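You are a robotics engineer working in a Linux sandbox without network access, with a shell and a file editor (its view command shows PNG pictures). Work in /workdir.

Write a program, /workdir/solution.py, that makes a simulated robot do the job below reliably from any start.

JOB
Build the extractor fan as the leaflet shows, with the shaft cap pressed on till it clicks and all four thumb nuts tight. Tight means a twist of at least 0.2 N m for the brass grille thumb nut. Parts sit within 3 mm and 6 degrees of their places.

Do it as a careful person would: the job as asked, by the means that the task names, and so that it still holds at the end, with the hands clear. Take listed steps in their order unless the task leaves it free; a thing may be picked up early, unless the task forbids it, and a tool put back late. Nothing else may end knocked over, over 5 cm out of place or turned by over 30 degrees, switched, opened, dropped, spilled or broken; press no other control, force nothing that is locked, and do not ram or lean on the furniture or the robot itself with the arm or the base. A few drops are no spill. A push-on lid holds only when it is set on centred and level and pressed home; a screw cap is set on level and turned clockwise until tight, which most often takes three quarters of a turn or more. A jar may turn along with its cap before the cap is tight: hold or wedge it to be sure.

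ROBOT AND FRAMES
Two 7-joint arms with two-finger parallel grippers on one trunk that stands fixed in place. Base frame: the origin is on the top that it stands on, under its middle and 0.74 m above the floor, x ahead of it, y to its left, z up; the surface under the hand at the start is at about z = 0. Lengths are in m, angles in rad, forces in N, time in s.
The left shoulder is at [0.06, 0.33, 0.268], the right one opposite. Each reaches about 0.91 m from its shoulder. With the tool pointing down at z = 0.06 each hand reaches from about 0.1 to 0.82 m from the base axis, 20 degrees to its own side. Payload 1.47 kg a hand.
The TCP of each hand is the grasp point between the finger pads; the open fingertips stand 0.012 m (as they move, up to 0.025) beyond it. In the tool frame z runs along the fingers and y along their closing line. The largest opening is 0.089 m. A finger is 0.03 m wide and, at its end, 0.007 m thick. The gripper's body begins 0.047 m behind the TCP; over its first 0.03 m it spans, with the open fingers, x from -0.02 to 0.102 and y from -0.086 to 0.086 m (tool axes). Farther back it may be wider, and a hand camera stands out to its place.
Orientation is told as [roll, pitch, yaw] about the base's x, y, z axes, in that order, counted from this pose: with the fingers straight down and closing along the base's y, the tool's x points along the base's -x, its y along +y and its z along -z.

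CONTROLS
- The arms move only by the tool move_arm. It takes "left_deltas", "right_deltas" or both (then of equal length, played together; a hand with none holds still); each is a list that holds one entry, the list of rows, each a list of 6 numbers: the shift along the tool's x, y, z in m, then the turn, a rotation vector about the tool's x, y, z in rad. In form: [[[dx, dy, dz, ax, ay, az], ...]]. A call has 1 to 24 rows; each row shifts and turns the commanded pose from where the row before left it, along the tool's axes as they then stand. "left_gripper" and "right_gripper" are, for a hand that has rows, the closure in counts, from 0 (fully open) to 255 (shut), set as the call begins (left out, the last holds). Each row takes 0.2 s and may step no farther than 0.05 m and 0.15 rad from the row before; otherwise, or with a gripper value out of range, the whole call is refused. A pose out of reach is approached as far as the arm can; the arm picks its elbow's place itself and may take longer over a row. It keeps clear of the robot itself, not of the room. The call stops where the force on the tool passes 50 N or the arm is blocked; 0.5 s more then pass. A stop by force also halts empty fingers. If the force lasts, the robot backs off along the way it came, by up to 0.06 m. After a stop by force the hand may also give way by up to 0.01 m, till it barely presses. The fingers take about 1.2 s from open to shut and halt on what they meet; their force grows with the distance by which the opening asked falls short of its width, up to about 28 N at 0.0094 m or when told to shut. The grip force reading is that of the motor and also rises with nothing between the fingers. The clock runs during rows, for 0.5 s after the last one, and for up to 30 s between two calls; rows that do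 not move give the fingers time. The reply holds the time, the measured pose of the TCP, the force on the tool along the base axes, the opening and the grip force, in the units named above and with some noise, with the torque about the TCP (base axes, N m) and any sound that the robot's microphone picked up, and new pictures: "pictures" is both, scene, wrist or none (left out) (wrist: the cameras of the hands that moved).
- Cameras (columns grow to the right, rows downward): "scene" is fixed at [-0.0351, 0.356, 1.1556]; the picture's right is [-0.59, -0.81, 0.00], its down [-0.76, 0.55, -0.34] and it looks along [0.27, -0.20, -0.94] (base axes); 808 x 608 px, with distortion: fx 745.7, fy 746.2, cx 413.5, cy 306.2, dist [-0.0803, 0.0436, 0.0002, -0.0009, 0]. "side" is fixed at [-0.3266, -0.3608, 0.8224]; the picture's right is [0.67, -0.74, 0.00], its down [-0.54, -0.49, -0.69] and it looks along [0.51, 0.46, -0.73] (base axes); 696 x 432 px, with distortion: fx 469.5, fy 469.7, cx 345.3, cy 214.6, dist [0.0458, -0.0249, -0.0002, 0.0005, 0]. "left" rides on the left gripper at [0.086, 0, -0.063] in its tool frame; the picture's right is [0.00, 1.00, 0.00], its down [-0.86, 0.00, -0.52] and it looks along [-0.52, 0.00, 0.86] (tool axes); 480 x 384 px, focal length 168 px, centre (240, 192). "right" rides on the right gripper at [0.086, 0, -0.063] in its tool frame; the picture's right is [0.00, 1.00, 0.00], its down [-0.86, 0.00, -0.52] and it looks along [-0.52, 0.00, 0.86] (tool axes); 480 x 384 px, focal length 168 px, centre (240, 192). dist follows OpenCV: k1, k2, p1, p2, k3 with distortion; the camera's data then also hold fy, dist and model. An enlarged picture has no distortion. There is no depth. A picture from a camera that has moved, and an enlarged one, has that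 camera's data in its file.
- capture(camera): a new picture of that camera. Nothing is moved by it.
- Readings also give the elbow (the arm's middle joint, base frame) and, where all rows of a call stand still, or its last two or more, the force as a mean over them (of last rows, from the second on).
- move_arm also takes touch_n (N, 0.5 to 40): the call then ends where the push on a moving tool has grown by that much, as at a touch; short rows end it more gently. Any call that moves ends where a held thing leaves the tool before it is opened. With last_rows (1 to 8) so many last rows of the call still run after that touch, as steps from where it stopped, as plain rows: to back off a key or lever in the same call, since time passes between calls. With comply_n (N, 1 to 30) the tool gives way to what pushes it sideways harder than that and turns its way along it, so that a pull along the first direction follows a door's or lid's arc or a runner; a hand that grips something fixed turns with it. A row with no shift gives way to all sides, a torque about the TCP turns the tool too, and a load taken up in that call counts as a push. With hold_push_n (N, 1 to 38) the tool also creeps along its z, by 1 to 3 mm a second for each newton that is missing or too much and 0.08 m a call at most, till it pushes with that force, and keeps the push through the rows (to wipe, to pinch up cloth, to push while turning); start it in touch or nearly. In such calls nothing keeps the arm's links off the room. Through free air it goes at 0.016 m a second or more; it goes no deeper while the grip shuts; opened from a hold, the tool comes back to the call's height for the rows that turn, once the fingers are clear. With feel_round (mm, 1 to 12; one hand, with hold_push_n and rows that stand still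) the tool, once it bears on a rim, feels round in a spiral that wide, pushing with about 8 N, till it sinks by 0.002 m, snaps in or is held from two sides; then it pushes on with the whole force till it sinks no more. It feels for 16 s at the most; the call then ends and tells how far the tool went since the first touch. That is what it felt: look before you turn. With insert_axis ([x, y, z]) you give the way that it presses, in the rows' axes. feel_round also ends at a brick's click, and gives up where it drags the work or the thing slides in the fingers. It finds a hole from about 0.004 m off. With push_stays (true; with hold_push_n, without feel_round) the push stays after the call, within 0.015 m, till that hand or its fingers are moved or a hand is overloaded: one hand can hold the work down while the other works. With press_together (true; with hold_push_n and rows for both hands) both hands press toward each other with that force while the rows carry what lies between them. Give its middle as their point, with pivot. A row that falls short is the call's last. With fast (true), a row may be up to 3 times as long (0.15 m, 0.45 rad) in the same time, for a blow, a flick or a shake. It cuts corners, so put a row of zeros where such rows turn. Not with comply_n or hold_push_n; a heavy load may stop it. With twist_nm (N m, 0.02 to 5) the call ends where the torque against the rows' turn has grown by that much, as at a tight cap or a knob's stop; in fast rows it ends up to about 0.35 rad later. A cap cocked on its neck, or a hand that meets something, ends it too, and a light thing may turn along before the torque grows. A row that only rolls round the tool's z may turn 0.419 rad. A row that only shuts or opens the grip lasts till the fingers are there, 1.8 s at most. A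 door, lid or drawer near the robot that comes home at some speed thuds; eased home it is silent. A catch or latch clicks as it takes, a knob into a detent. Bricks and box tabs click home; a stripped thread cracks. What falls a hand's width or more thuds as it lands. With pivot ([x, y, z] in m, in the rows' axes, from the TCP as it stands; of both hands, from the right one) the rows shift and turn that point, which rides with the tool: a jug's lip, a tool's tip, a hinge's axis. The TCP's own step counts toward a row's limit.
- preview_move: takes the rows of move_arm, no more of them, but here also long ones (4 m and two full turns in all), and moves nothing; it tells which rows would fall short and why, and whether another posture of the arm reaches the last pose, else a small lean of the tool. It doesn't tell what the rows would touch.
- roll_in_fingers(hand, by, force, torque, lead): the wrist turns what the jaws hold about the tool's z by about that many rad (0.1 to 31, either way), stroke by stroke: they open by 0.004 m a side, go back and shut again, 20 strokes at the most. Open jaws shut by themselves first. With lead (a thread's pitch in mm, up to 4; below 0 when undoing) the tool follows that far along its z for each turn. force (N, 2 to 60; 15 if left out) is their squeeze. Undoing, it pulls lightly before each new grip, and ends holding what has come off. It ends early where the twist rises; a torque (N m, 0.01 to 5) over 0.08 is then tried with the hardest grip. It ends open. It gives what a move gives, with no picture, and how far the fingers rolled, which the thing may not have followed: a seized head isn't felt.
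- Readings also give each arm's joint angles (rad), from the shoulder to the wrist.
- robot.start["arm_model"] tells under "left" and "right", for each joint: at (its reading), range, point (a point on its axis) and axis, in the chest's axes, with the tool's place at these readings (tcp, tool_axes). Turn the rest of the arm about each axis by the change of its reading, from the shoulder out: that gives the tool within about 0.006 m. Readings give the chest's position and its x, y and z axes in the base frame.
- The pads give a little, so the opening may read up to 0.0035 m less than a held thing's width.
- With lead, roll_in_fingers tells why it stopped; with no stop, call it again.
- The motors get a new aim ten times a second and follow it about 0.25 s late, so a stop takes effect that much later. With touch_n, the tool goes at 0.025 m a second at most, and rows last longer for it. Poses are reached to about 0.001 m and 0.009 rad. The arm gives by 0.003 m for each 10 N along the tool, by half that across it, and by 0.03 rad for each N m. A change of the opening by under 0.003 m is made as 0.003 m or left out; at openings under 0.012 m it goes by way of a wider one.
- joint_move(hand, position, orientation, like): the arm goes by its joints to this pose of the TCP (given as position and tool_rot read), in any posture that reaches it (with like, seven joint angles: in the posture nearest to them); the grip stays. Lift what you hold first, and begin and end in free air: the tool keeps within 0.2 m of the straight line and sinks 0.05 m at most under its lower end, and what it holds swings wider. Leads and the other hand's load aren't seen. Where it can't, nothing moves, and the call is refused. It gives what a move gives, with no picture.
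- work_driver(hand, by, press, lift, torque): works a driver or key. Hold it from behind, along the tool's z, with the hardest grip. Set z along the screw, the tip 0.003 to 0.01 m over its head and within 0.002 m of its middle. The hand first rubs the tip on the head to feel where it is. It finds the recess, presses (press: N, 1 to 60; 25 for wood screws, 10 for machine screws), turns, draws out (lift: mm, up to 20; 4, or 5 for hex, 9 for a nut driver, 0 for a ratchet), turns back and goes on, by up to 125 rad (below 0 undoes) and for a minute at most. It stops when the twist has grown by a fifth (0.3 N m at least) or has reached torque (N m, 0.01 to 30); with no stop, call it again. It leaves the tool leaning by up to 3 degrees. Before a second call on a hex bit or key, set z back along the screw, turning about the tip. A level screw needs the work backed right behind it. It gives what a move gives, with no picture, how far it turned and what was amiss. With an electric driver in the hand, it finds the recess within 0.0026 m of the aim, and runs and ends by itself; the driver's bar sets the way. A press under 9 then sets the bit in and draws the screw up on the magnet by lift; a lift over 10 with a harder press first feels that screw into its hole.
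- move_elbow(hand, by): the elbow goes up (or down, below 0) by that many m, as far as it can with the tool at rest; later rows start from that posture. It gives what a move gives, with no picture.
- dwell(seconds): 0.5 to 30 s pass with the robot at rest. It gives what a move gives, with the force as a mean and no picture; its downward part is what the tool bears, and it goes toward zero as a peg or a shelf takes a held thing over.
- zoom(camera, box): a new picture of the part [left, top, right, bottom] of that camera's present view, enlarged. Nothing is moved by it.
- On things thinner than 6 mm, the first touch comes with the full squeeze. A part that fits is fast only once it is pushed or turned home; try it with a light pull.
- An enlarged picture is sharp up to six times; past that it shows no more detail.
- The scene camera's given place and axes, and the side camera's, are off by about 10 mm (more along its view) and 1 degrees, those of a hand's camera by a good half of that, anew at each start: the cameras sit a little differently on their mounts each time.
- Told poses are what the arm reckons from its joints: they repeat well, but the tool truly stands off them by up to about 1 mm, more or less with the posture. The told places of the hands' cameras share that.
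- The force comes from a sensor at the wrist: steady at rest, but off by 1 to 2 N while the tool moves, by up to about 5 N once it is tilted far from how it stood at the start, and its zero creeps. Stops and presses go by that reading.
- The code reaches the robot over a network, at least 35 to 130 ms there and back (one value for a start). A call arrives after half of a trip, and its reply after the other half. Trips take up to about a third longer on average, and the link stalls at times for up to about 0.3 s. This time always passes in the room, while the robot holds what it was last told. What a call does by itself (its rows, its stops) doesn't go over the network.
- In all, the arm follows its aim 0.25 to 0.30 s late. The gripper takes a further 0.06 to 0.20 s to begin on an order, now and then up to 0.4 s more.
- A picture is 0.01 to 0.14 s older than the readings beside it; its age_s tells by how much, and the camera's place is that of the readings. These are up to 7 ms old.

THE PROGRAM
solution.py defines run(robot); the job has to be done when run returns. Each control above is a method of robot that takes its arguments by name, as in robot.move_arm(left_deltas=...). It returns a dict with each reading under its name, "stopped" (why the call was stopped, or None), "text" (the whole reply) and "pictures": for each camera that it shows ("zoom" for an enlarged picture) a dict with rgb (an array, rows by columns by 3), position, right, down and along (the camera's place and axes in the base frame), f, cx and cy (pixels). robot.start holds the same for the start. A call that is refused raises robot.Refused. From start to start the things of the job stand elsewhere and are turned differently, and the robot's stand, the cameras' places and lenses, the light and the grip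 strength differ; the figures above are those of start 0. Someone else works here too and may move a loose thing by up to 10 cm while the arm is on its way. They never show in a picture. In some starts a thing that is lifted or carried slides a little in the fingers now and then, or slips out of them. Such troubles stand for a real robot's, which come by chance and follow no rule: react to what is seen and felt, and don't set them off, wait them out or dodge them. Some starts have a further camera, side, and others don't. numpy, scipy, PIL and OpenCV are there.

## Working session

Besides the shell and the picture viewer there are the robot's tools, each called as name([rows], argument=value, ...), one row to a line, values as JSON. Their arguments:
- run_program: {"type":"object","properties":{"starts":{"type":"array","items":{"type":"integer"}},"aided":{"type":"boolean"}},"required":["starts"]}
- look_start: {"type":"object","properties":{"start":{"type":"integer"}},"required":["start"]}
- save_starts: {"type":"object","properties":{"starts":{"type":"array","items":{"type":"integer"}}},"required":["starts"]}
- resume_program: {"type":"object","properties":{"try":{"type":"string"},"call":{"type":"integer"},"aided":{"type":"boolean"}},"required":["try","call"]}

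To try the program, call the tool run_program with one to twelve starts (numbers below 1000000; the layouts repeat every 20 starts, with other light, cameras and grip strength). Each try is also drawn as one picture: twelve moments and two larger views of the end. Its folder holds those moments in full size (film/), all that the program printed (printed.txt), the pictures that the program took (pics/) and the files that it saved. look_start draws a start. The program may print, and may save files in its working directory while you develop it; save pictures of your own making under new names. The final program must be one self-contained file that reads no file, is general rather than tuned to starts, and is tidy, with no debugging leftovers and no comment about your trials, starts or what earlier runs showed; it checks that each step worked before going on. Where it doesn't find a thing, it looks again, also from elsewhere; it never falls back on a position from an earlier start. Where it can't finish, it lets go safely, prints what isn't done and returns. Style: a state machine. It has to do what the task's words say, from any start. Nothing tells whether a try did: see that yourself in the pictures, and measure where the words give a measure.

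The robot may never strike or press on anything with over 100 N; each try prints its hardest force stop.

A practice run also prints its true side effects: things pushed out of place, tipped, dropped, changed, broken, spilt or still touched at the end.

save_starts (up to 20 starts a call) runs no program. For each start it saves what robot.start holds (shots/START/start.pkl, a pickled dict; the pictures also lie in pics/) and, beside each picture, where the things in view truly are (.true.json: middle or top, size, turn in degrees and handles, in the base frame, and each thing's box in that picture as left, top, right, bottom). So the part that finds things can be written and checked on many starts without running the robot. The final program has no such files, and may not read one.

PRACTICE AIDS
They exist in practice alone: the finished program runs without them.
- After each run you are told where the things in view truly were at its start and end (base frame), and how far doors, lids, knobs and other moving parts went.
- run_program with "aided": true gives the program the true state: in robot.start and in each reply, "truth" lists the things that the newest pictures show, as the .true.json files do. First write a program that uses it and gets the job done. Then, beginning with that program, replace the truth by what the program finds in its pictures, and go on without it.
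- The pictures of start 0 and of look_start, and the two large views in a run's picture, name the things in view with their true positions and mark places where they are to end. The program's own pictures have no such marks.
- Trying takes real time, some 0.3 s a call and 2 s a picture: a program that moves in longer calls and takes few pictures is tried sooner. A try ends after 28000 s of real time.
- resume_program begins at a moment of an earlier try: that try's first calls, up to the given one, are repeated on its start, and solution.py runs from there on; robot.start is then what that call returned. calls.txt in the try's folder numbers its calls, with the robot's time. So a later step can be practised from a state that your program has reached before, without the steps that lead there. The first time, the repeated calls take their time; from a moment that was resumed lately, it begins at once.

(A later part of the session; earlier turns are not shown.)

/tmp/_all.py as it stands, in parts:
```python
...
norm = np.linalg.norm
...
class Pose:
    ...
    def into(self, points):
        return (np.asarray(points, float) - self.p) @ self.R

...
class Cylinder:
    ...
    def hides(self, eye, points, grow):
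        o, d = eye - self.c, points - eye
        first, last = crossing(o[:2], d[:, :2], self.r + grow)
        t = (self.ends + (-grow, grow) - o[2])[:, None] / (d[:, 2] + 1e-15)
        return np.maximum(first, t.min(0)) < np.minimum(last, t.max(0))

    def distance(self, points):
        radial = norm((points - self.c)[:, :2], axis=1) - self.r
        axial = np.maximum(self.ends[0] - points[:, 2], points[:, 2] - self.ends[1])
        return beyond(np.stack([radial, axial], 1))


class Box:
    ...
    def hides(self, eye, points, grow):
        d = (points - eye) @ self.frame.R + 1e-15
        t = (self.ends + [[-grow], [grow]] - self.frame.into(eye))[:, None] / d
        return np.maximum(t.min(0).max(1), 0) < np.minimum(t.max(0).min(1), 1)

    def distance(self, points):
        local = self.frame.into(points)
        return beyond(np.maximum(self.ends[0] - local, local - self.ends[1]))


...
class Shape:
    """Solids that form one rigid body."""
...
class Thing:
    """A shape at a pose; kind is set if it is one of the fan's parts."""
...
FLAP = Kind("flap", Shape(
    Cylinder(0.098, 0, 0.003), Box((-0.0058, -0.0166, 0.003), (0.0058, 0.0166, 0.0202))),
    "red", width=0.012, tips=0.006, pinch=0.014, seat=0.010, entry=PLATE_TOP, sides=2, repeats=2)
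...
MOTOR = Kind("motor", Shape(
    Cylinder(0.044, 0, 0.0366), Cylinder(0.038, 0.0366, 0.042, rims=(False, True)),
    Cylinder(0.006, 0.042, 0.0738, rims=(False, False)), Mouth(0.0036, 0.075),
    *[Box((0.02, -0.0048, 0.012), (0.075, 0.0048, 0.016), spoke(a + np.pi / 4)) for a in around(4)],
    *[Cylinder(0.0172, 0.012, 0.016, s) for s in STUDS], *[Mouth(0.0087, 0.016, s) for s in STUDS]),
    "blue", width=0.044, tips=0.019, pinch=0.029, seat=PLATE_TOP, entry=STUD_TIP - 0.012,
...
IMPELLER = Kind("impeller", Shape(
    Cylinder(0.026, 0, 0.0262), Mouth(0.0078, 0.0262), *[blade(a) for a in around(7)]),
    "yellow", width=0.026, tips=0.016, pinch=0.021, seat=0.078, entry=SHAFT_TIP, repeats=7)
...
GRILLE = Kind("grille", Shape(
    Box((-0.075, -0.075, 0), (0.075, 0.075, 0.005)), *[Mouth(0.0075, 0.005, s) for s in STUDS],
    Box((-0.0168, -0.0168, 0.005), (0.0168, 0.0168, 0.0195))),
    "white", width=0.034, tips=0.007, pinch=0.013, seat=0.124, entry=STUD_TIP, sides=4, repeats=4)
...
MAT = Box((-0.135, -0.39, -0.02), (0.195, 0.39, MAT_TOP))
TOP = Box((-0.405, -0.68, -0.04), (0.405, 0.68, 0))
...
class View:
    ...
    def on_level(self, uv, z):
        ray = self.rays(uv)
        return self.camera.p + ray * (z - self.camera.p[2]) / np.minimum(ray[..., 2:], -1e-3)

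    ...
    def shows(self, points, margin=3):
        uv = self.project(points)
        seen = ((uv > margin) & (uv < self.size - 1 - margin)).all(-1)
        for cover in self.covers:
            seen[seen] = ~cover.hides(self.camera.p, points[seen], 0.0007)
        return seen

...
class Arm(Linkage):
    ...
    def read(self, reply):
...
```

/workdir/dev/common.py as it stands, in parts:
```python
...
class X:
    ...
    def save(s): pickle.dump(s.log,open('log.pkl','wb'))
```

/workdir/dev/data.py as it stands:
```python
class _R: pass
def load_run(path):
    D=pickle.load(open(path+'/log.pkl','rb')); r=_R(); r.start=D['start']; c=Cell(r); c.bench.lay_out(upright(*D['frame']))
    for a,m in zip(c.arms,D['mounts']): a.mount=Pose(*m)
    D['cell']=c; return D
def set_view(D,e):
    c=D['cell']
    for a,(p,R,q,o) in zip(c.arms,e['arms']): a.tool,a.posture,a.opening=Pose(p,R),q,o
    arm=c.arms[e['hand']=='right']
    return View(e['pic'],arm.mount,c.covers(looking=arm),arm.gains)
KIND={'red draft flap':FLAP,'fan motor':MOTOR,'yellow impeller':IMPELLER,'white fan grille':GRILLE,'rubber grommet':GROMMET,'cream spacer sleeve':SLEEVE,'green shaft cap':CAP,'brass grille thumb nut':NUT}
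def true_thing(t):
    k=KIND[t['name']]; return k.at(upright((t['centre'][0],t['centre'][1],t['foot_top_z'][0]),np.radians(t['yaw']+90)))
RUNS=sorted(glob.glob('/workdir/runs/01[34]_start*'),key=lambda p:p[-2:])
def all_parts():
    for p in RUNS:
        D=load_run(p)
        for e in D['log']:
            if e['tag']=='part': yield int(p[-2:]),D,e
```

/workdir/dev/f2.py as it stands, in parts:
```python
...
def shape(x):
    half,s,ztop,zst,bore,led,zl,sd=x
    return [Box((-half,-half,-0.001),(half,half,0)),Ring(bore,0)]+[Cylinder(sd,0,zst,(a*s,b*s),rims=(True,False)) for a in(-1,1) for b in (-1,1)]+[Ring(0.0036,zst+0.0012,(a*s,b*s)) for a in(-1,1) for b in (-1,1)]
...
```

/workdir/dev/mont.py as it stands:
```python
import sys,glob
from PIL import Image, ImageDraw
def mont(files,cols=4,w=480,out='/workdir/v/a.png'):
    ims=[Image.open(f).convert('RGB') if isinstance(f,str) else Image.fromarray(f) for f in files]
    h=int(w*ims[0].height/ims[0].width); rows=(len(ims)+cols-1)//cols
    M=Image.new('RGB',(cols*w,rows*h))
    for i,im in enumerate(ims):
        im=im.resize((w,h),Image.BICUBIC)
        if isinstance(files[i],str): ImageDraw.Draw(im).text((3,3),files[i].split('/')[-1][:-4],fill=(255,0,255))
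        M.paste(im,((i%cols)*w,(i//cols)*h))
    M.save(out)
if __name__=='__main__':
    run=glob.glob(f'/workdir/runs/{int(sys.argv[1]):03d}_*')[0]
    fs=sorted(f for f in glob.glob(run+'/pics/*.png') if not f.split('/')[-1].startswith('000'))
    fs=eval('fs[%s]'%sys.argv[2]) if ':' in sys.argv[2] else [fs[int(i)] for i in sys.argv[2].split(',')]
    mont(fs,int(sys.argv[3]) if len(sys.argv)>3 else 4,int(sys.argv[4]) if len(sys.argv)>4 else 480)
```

View /workdir/v/a.png

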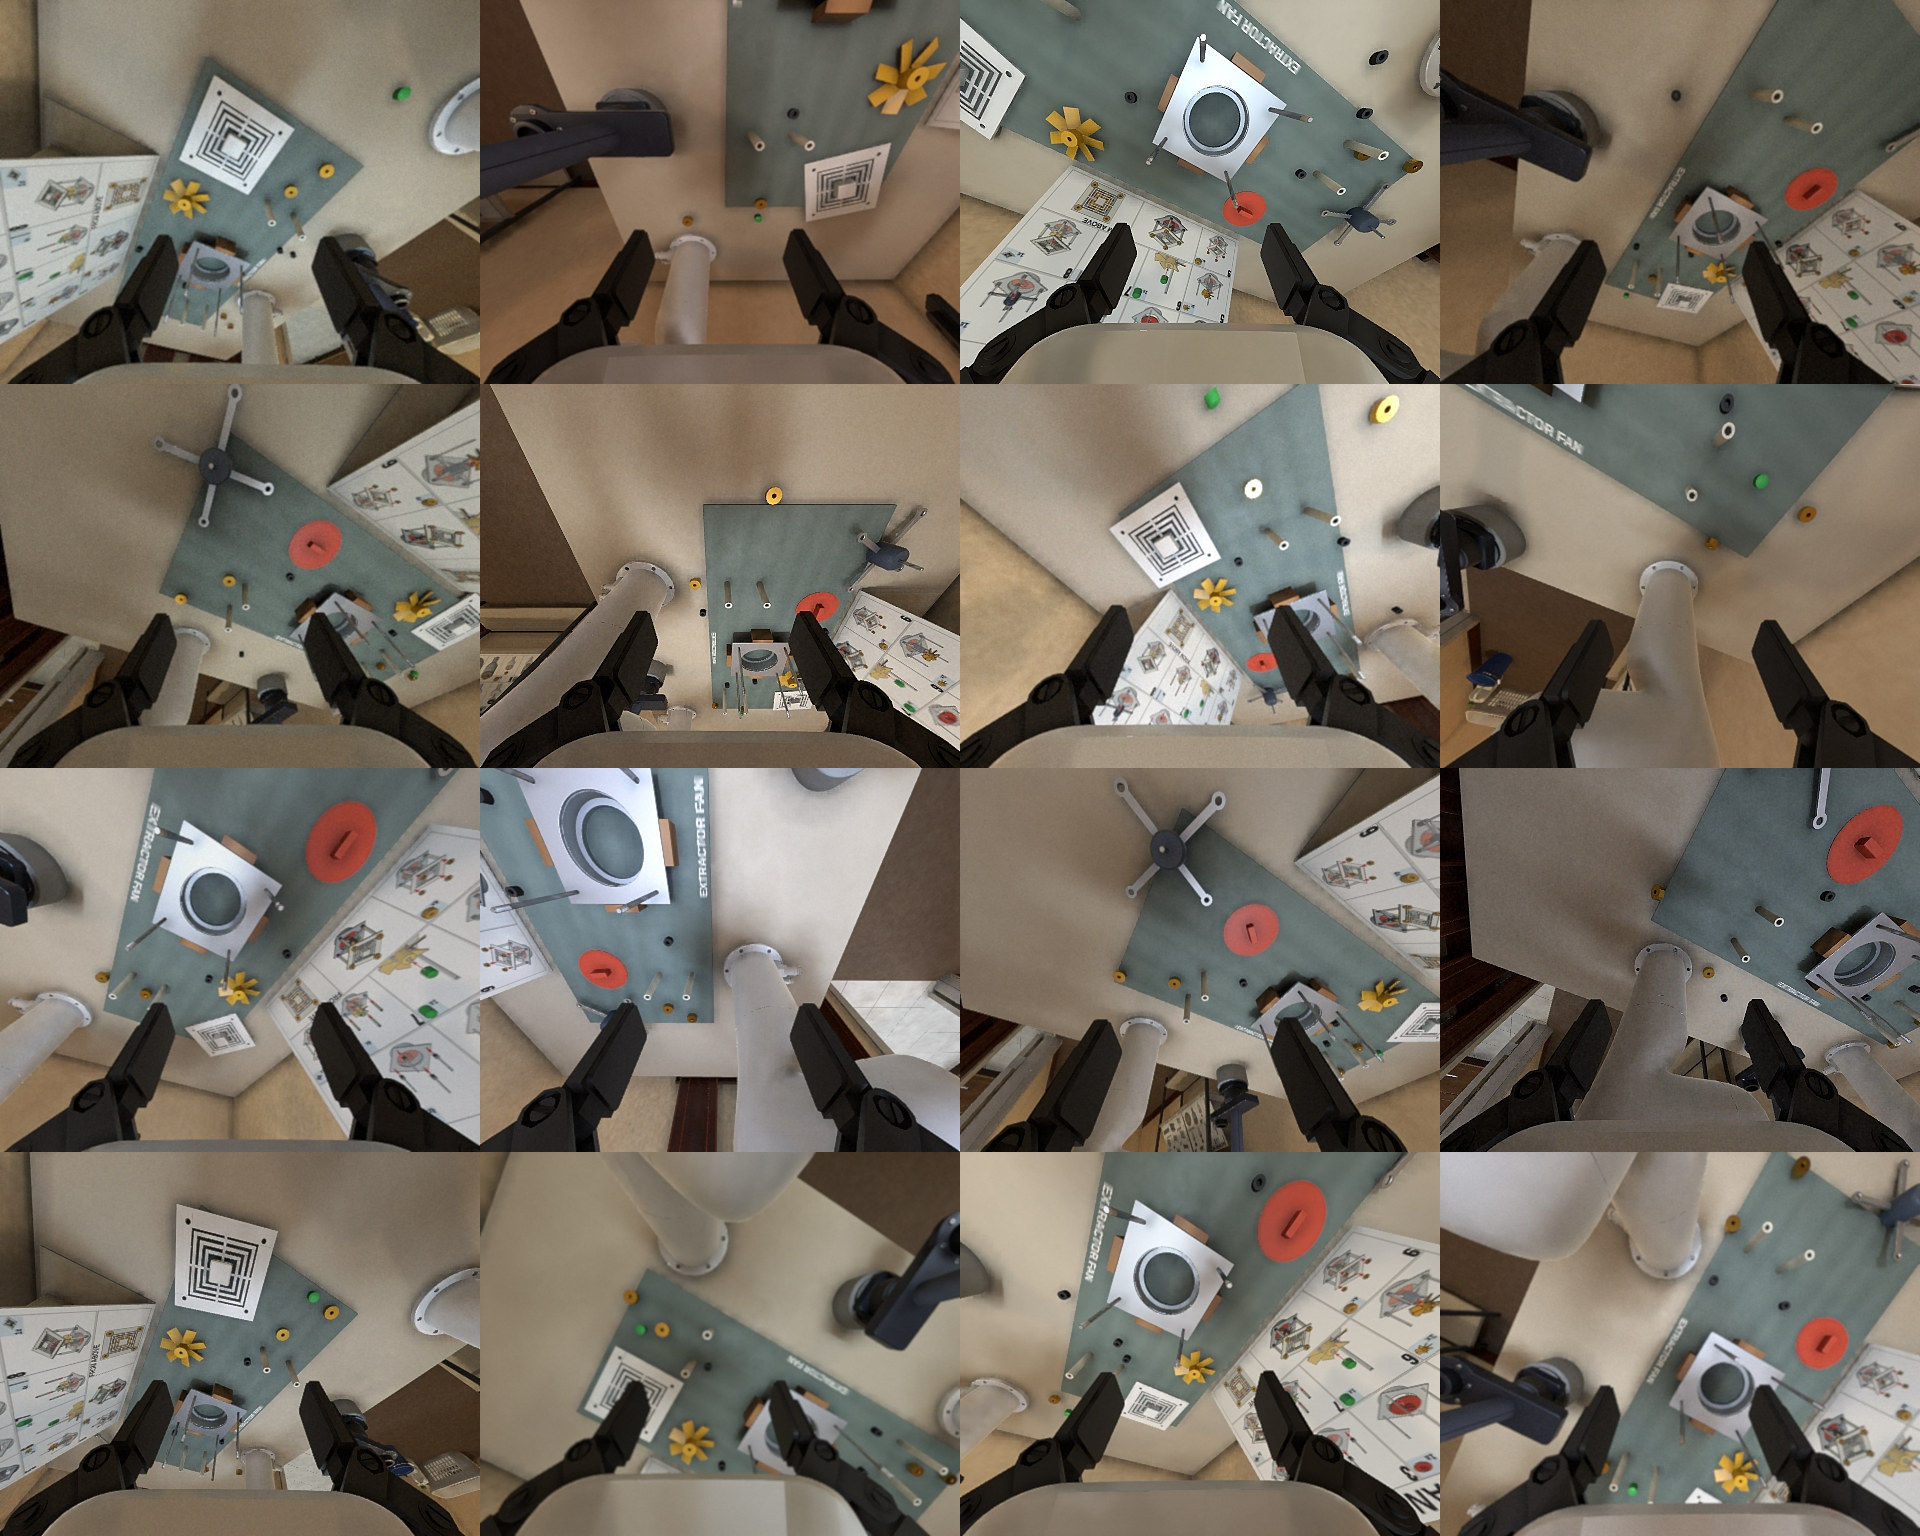

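```bash
cd /workdir && cat > /tmp/t2.py <<'P'
exec(open('/workdir/dev/lib.py').read()); exec(open('/workdir/dev/data.py').read())
from collections import defaultdict
G=defaultdict(list)
for s,D,e in all_parts(): G[KIND[e['truth']['name']].name].append(e['pic']['rgb'])
ims=[]
for k,n in (('nut',30),('grommet',10),('cap',10),('sleeve',10),('motor',10),('impeller',5),('grille',5)):
    L=G[k]; ims+=[L[int(i)] for i in np.linspace(0,len(L)-1,n)]
    print(k,len(L))
mont(ims,10,192)
P
python3 /tmp/t2.py
```

```text
nut 65
grommet 80
cap 32
sleeve 48
motor 32
impeller 32
grille 32
```

View /workdir/v/a.png

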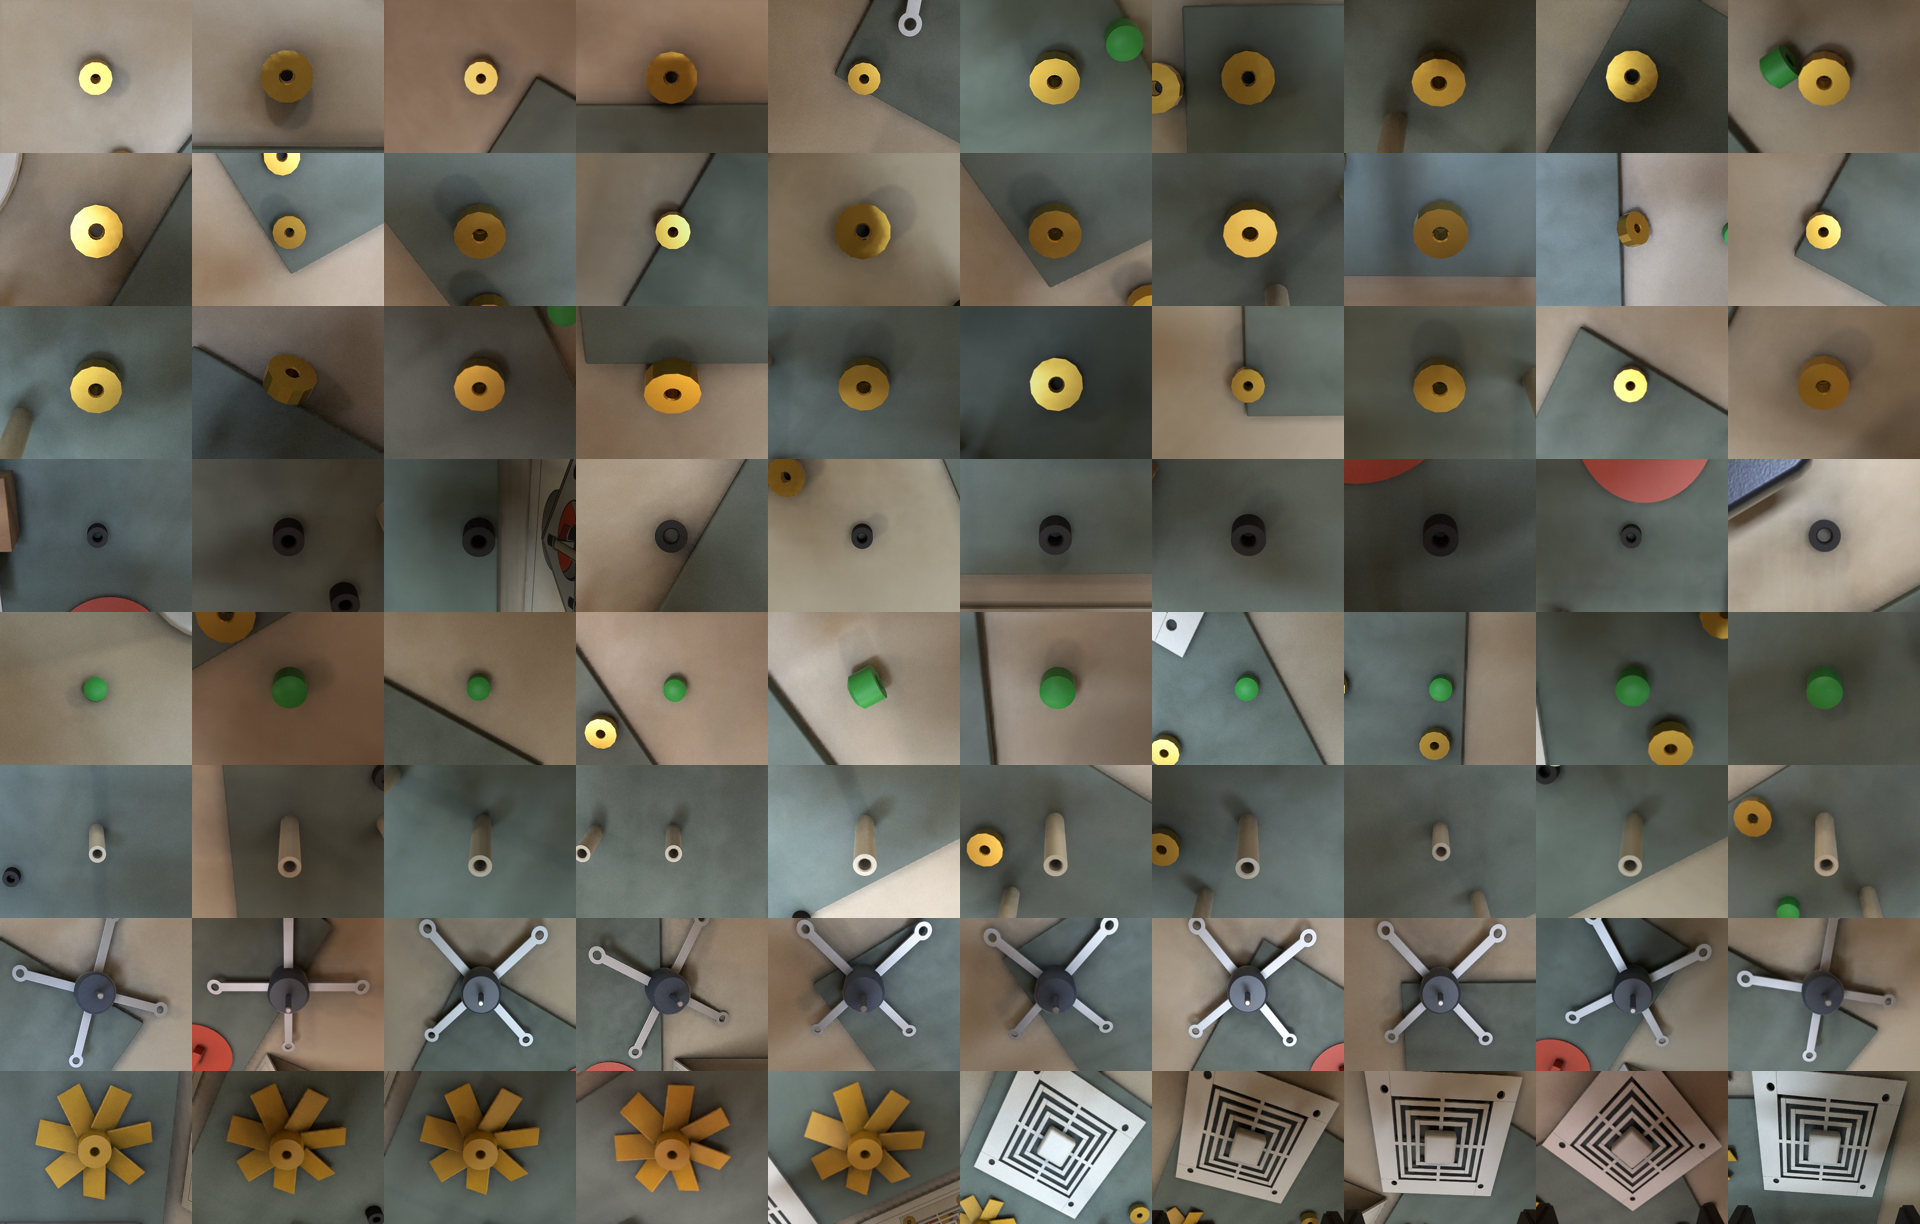

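```bash
cd /workdir && cat > /tmp/t3.py <<'P'
exec(open('/workdir/dev/lib.py').read()); exec(open('/workdir/dev/data.py').read())
import matplotlib
P
python3 /tmp/t3.py; cat > /tmp/t3.py <<'P'
exec(open('/workdir/dev/lib.py').read()); exec(open('/workdir/dev/data.py').read())
from collections import defaultdict
S=defaultdict(list)
g=np.stack(np.meshgrid(np.arange(2,480,2),np.arange(2,384,2)),-1).reshape(-1,2).astype(float)
def px(v,m): return v.tone[g[m,1].astype(int),g[m,0].astype(int)]
for p in RUNS:
    D=load_run(p); c=D['cell']; T=[true_thing(t) for t in D['truth'] if 'frame' not in t['name'] and t['tilt']<3]
    for e in D['log']:
        if e['tag'] not in('frame','wide'): continue
        v=set_view(D,e); arm=c.arms[e['hand']=='right']
        P=v.on_level(g,0.009); seen=v.shows(P); L=c.bench.origin.into(P)
        mat=seen&(MAT.distance(L-Z*0.015)<-0.004); 
        if e['tag']=='frame':
            m=np.median(px(v,mat),0); arm.gains=m.mean()/m; print(p[-2:],e['hand'],m,end=' |'); continue
        near=norm(P-v.camera.p,axis=1)<0.5
        tab=seen&near&(TOP.distance(L-Z*0.03)<-0.015)&(MAT.distance(L-Z*0.01)>0.01)
        if (mat&near).sum()<50: continue
        lev=np.median(px(v,mat&near).mean(1))
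        def add(k,m):
            if m.sum()>3:
                a=px(v,m); a=a[np.random.choice(len(a),min(len(a),30))]; S[k].append(np.c_[a,np.full(len(a),lev)])
        add('mat',mat&near); add('table',tab)
        for t in T:
            if t.kind is MOTOR: t=Thing(Shape(MOTOR.shape.solids[0]),t.pose,MOTOR)
            add(t.kind.name,seen&near&t.hides(v.camera.p,P,-0.002 if t.kind not in(FLAP,GRILLE,IMPELLER) else 0))
print()
S={k:np.vstack(a) for k,a in S.items()}
pickle.dump(S,open('/tmp/cols.pkl','wb'))
im=np.full((900,1800,3),255,'u1')
cols=dict(mat=(0,160,160),table=(200,160,120),flap=(255,0,0),grommet=(0,0,0),motor=(0,0,255),impeller=(230,230,0),cap=(0,200,0),sleeve=(255,0,255),grille=(150,150,150),nut=(150,80,0))
for k,a in S.items():
    l=np.log(a+4); u=l[:,0]-l[:,1]; w=l[:,2]-l[:,1]; b=np.log(a[:,:3].mean(1)+4)-l[:,3]
    print(f'{k:9s}',len(a),'r/g',np.percentile(u,[2,15,50,85,98]).round(2),'b/g',np.percentile(w,[2,15,50,85,98]).round(2),'lum',np.percentile(b,[2,15,50,85,98]).round(2))
    for i in np.random.choice(len(a),1200):
        cv2.circle(im,(int(350+u[i]*330),int(200-w[i]*400)),1,cols[k],-1)
        cv2.circle(im,(int(1150+(u[i]-w[i])*250),int(400-b[i]*250)),1,cols[k],-1)
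Image.fromarray(im).save('v/a.png')
P
python3 /tmp/t3.py
```

```text
20 left [ 98.95   111.7106 113.3384] |20 right [ 95.5841 109.9876 107.0055] |21 left [90.598  88.8941 80.5716] |21 right [86.8399 89.2211 83.4972] |22 left [78.6552 80.5642 73.1468] |22 right [ 98.8351 111.0066 103.1215] |23 left [83.7835 94.7426 88.1871] |23 right [82.7332 85.3468 74.2962] |24 left [87.1238 94.4288 87.5189] |24 right [88.0339 94.6602 86.693 ] |25 left [104.0853 107.227   99.1135] |25 right [91.1624 92.5422 85.545 ] |26 left [116.3215 127.1589 126.6705] |26 right [123.7888 138.1011 134.7473] |27 left [79.1503 85.9165 79.7859] |27 right [85.6809 91.7758 84.3008] |28 left [106.1197 114.5529 112.441 ] |28 right [89.8256 98.9491 96.7718] |29 left [122.5088 137.6569 143.8947] |29 right [110.8321 127.0541 131.6421] |30 left [105.4825 112.4329 108.1291] |30 right [ 96.2679 110.8066 108.3291] |31 left [81.4217 88.4833 88.6281] |31 right [93.2103 90.767  82.9508] |32 left [86.1391 90.1644 84.9201] |32 right [85.778  94.9781 92.31  ] |33 left [79.3805 90.5505 87.1649] |33 right [86.5421 95.6258 88.7753] |36 left [ 94.1439 100.6246  93.9695] |36 right [ 93.9773 100.7107  90.5237] |37 left [118.2716 127.1418 122.657 ] |37 right [85.0426 96.8065 93.6282] |
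mat       6750 r/g [-0.06 -0.04 -0.02  0.08  0.87] b/g [-0.42 -0.03  0.01  0.03  0.07] lum [-0.52 -0.17 -0.    0.13  0.62]
table     6750 r/g [0.1  0.13 0.17 0.21 0.24] b/g [-0.18 -0.13 -0.09 -0.05  0.  ] lum [-0.22  0.03  0.23  0.45  0.59]
grommet   4561 r/g [-0.08 -0.01  0.04  0.09  0.15] b/g [-0.09  0.01  0.06  0.1   0.13] lum [-1.95 -1.39 -0.86 -0.59 -0.32]
impeller  3357 r/g [0.19 0.26 0.32 0.36 0.46] b/g [-1.62 -1.02 -0.77 -0.44 -0.24] lum [-0.56 -0.16  0.1   0.28  0.48]
sleeve    11464 r/g [0.05 0.08 0.12 0.16 0.19] b/g [-0.18 -0.15 -0.1  -0.04  0.01] lum [-0.67 -0.34 -0.09  0.21  0.55]
nut       6524 r/g [0.07 0.16 0.32 0.42 0.52] b/g [-1.23 -0.92 -0.72 -0.47  0.01] lum [-0.95 -0.54 -0.04  0.58  0.83]
grille    2944 r/g [0.03 0.07 0.09 0.12 0.16] b/g [-0.04 -0.    0.03  0.05  0.07] lum [-0.43  0.13  0.47  0.65  0.76]
cap       1020 r/g [-0.83 -0.76 -0.67 -0.56 -0.37] b/g [-0.77 -0.67 -0.59 -0.51 -0.4 ] lum [-1.11 -0.38 -0.19 -0.06  0.07]
flap      4259 r/g [0.4  0.64 0.85 0.95 1.11] b/g [-0.28 -0.19 -0.11 -0.02  0.02] lum [-0.52 -0.1   0.03  0.15  0.25]
motor     1873 r/g [-0.11 -0.05 -0.    0.04  0.11] b/g [0.03 0.11 0.16 0.22 0.25] lum [-1.21 -0.9  -0.57 -0.15  0.16]Traceback (most recent call last):
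  File "/tmp/t3.py", line 2, in <module>
    import matplotlib
ModuleNotFoundError: No module named 'matplotlib'
```

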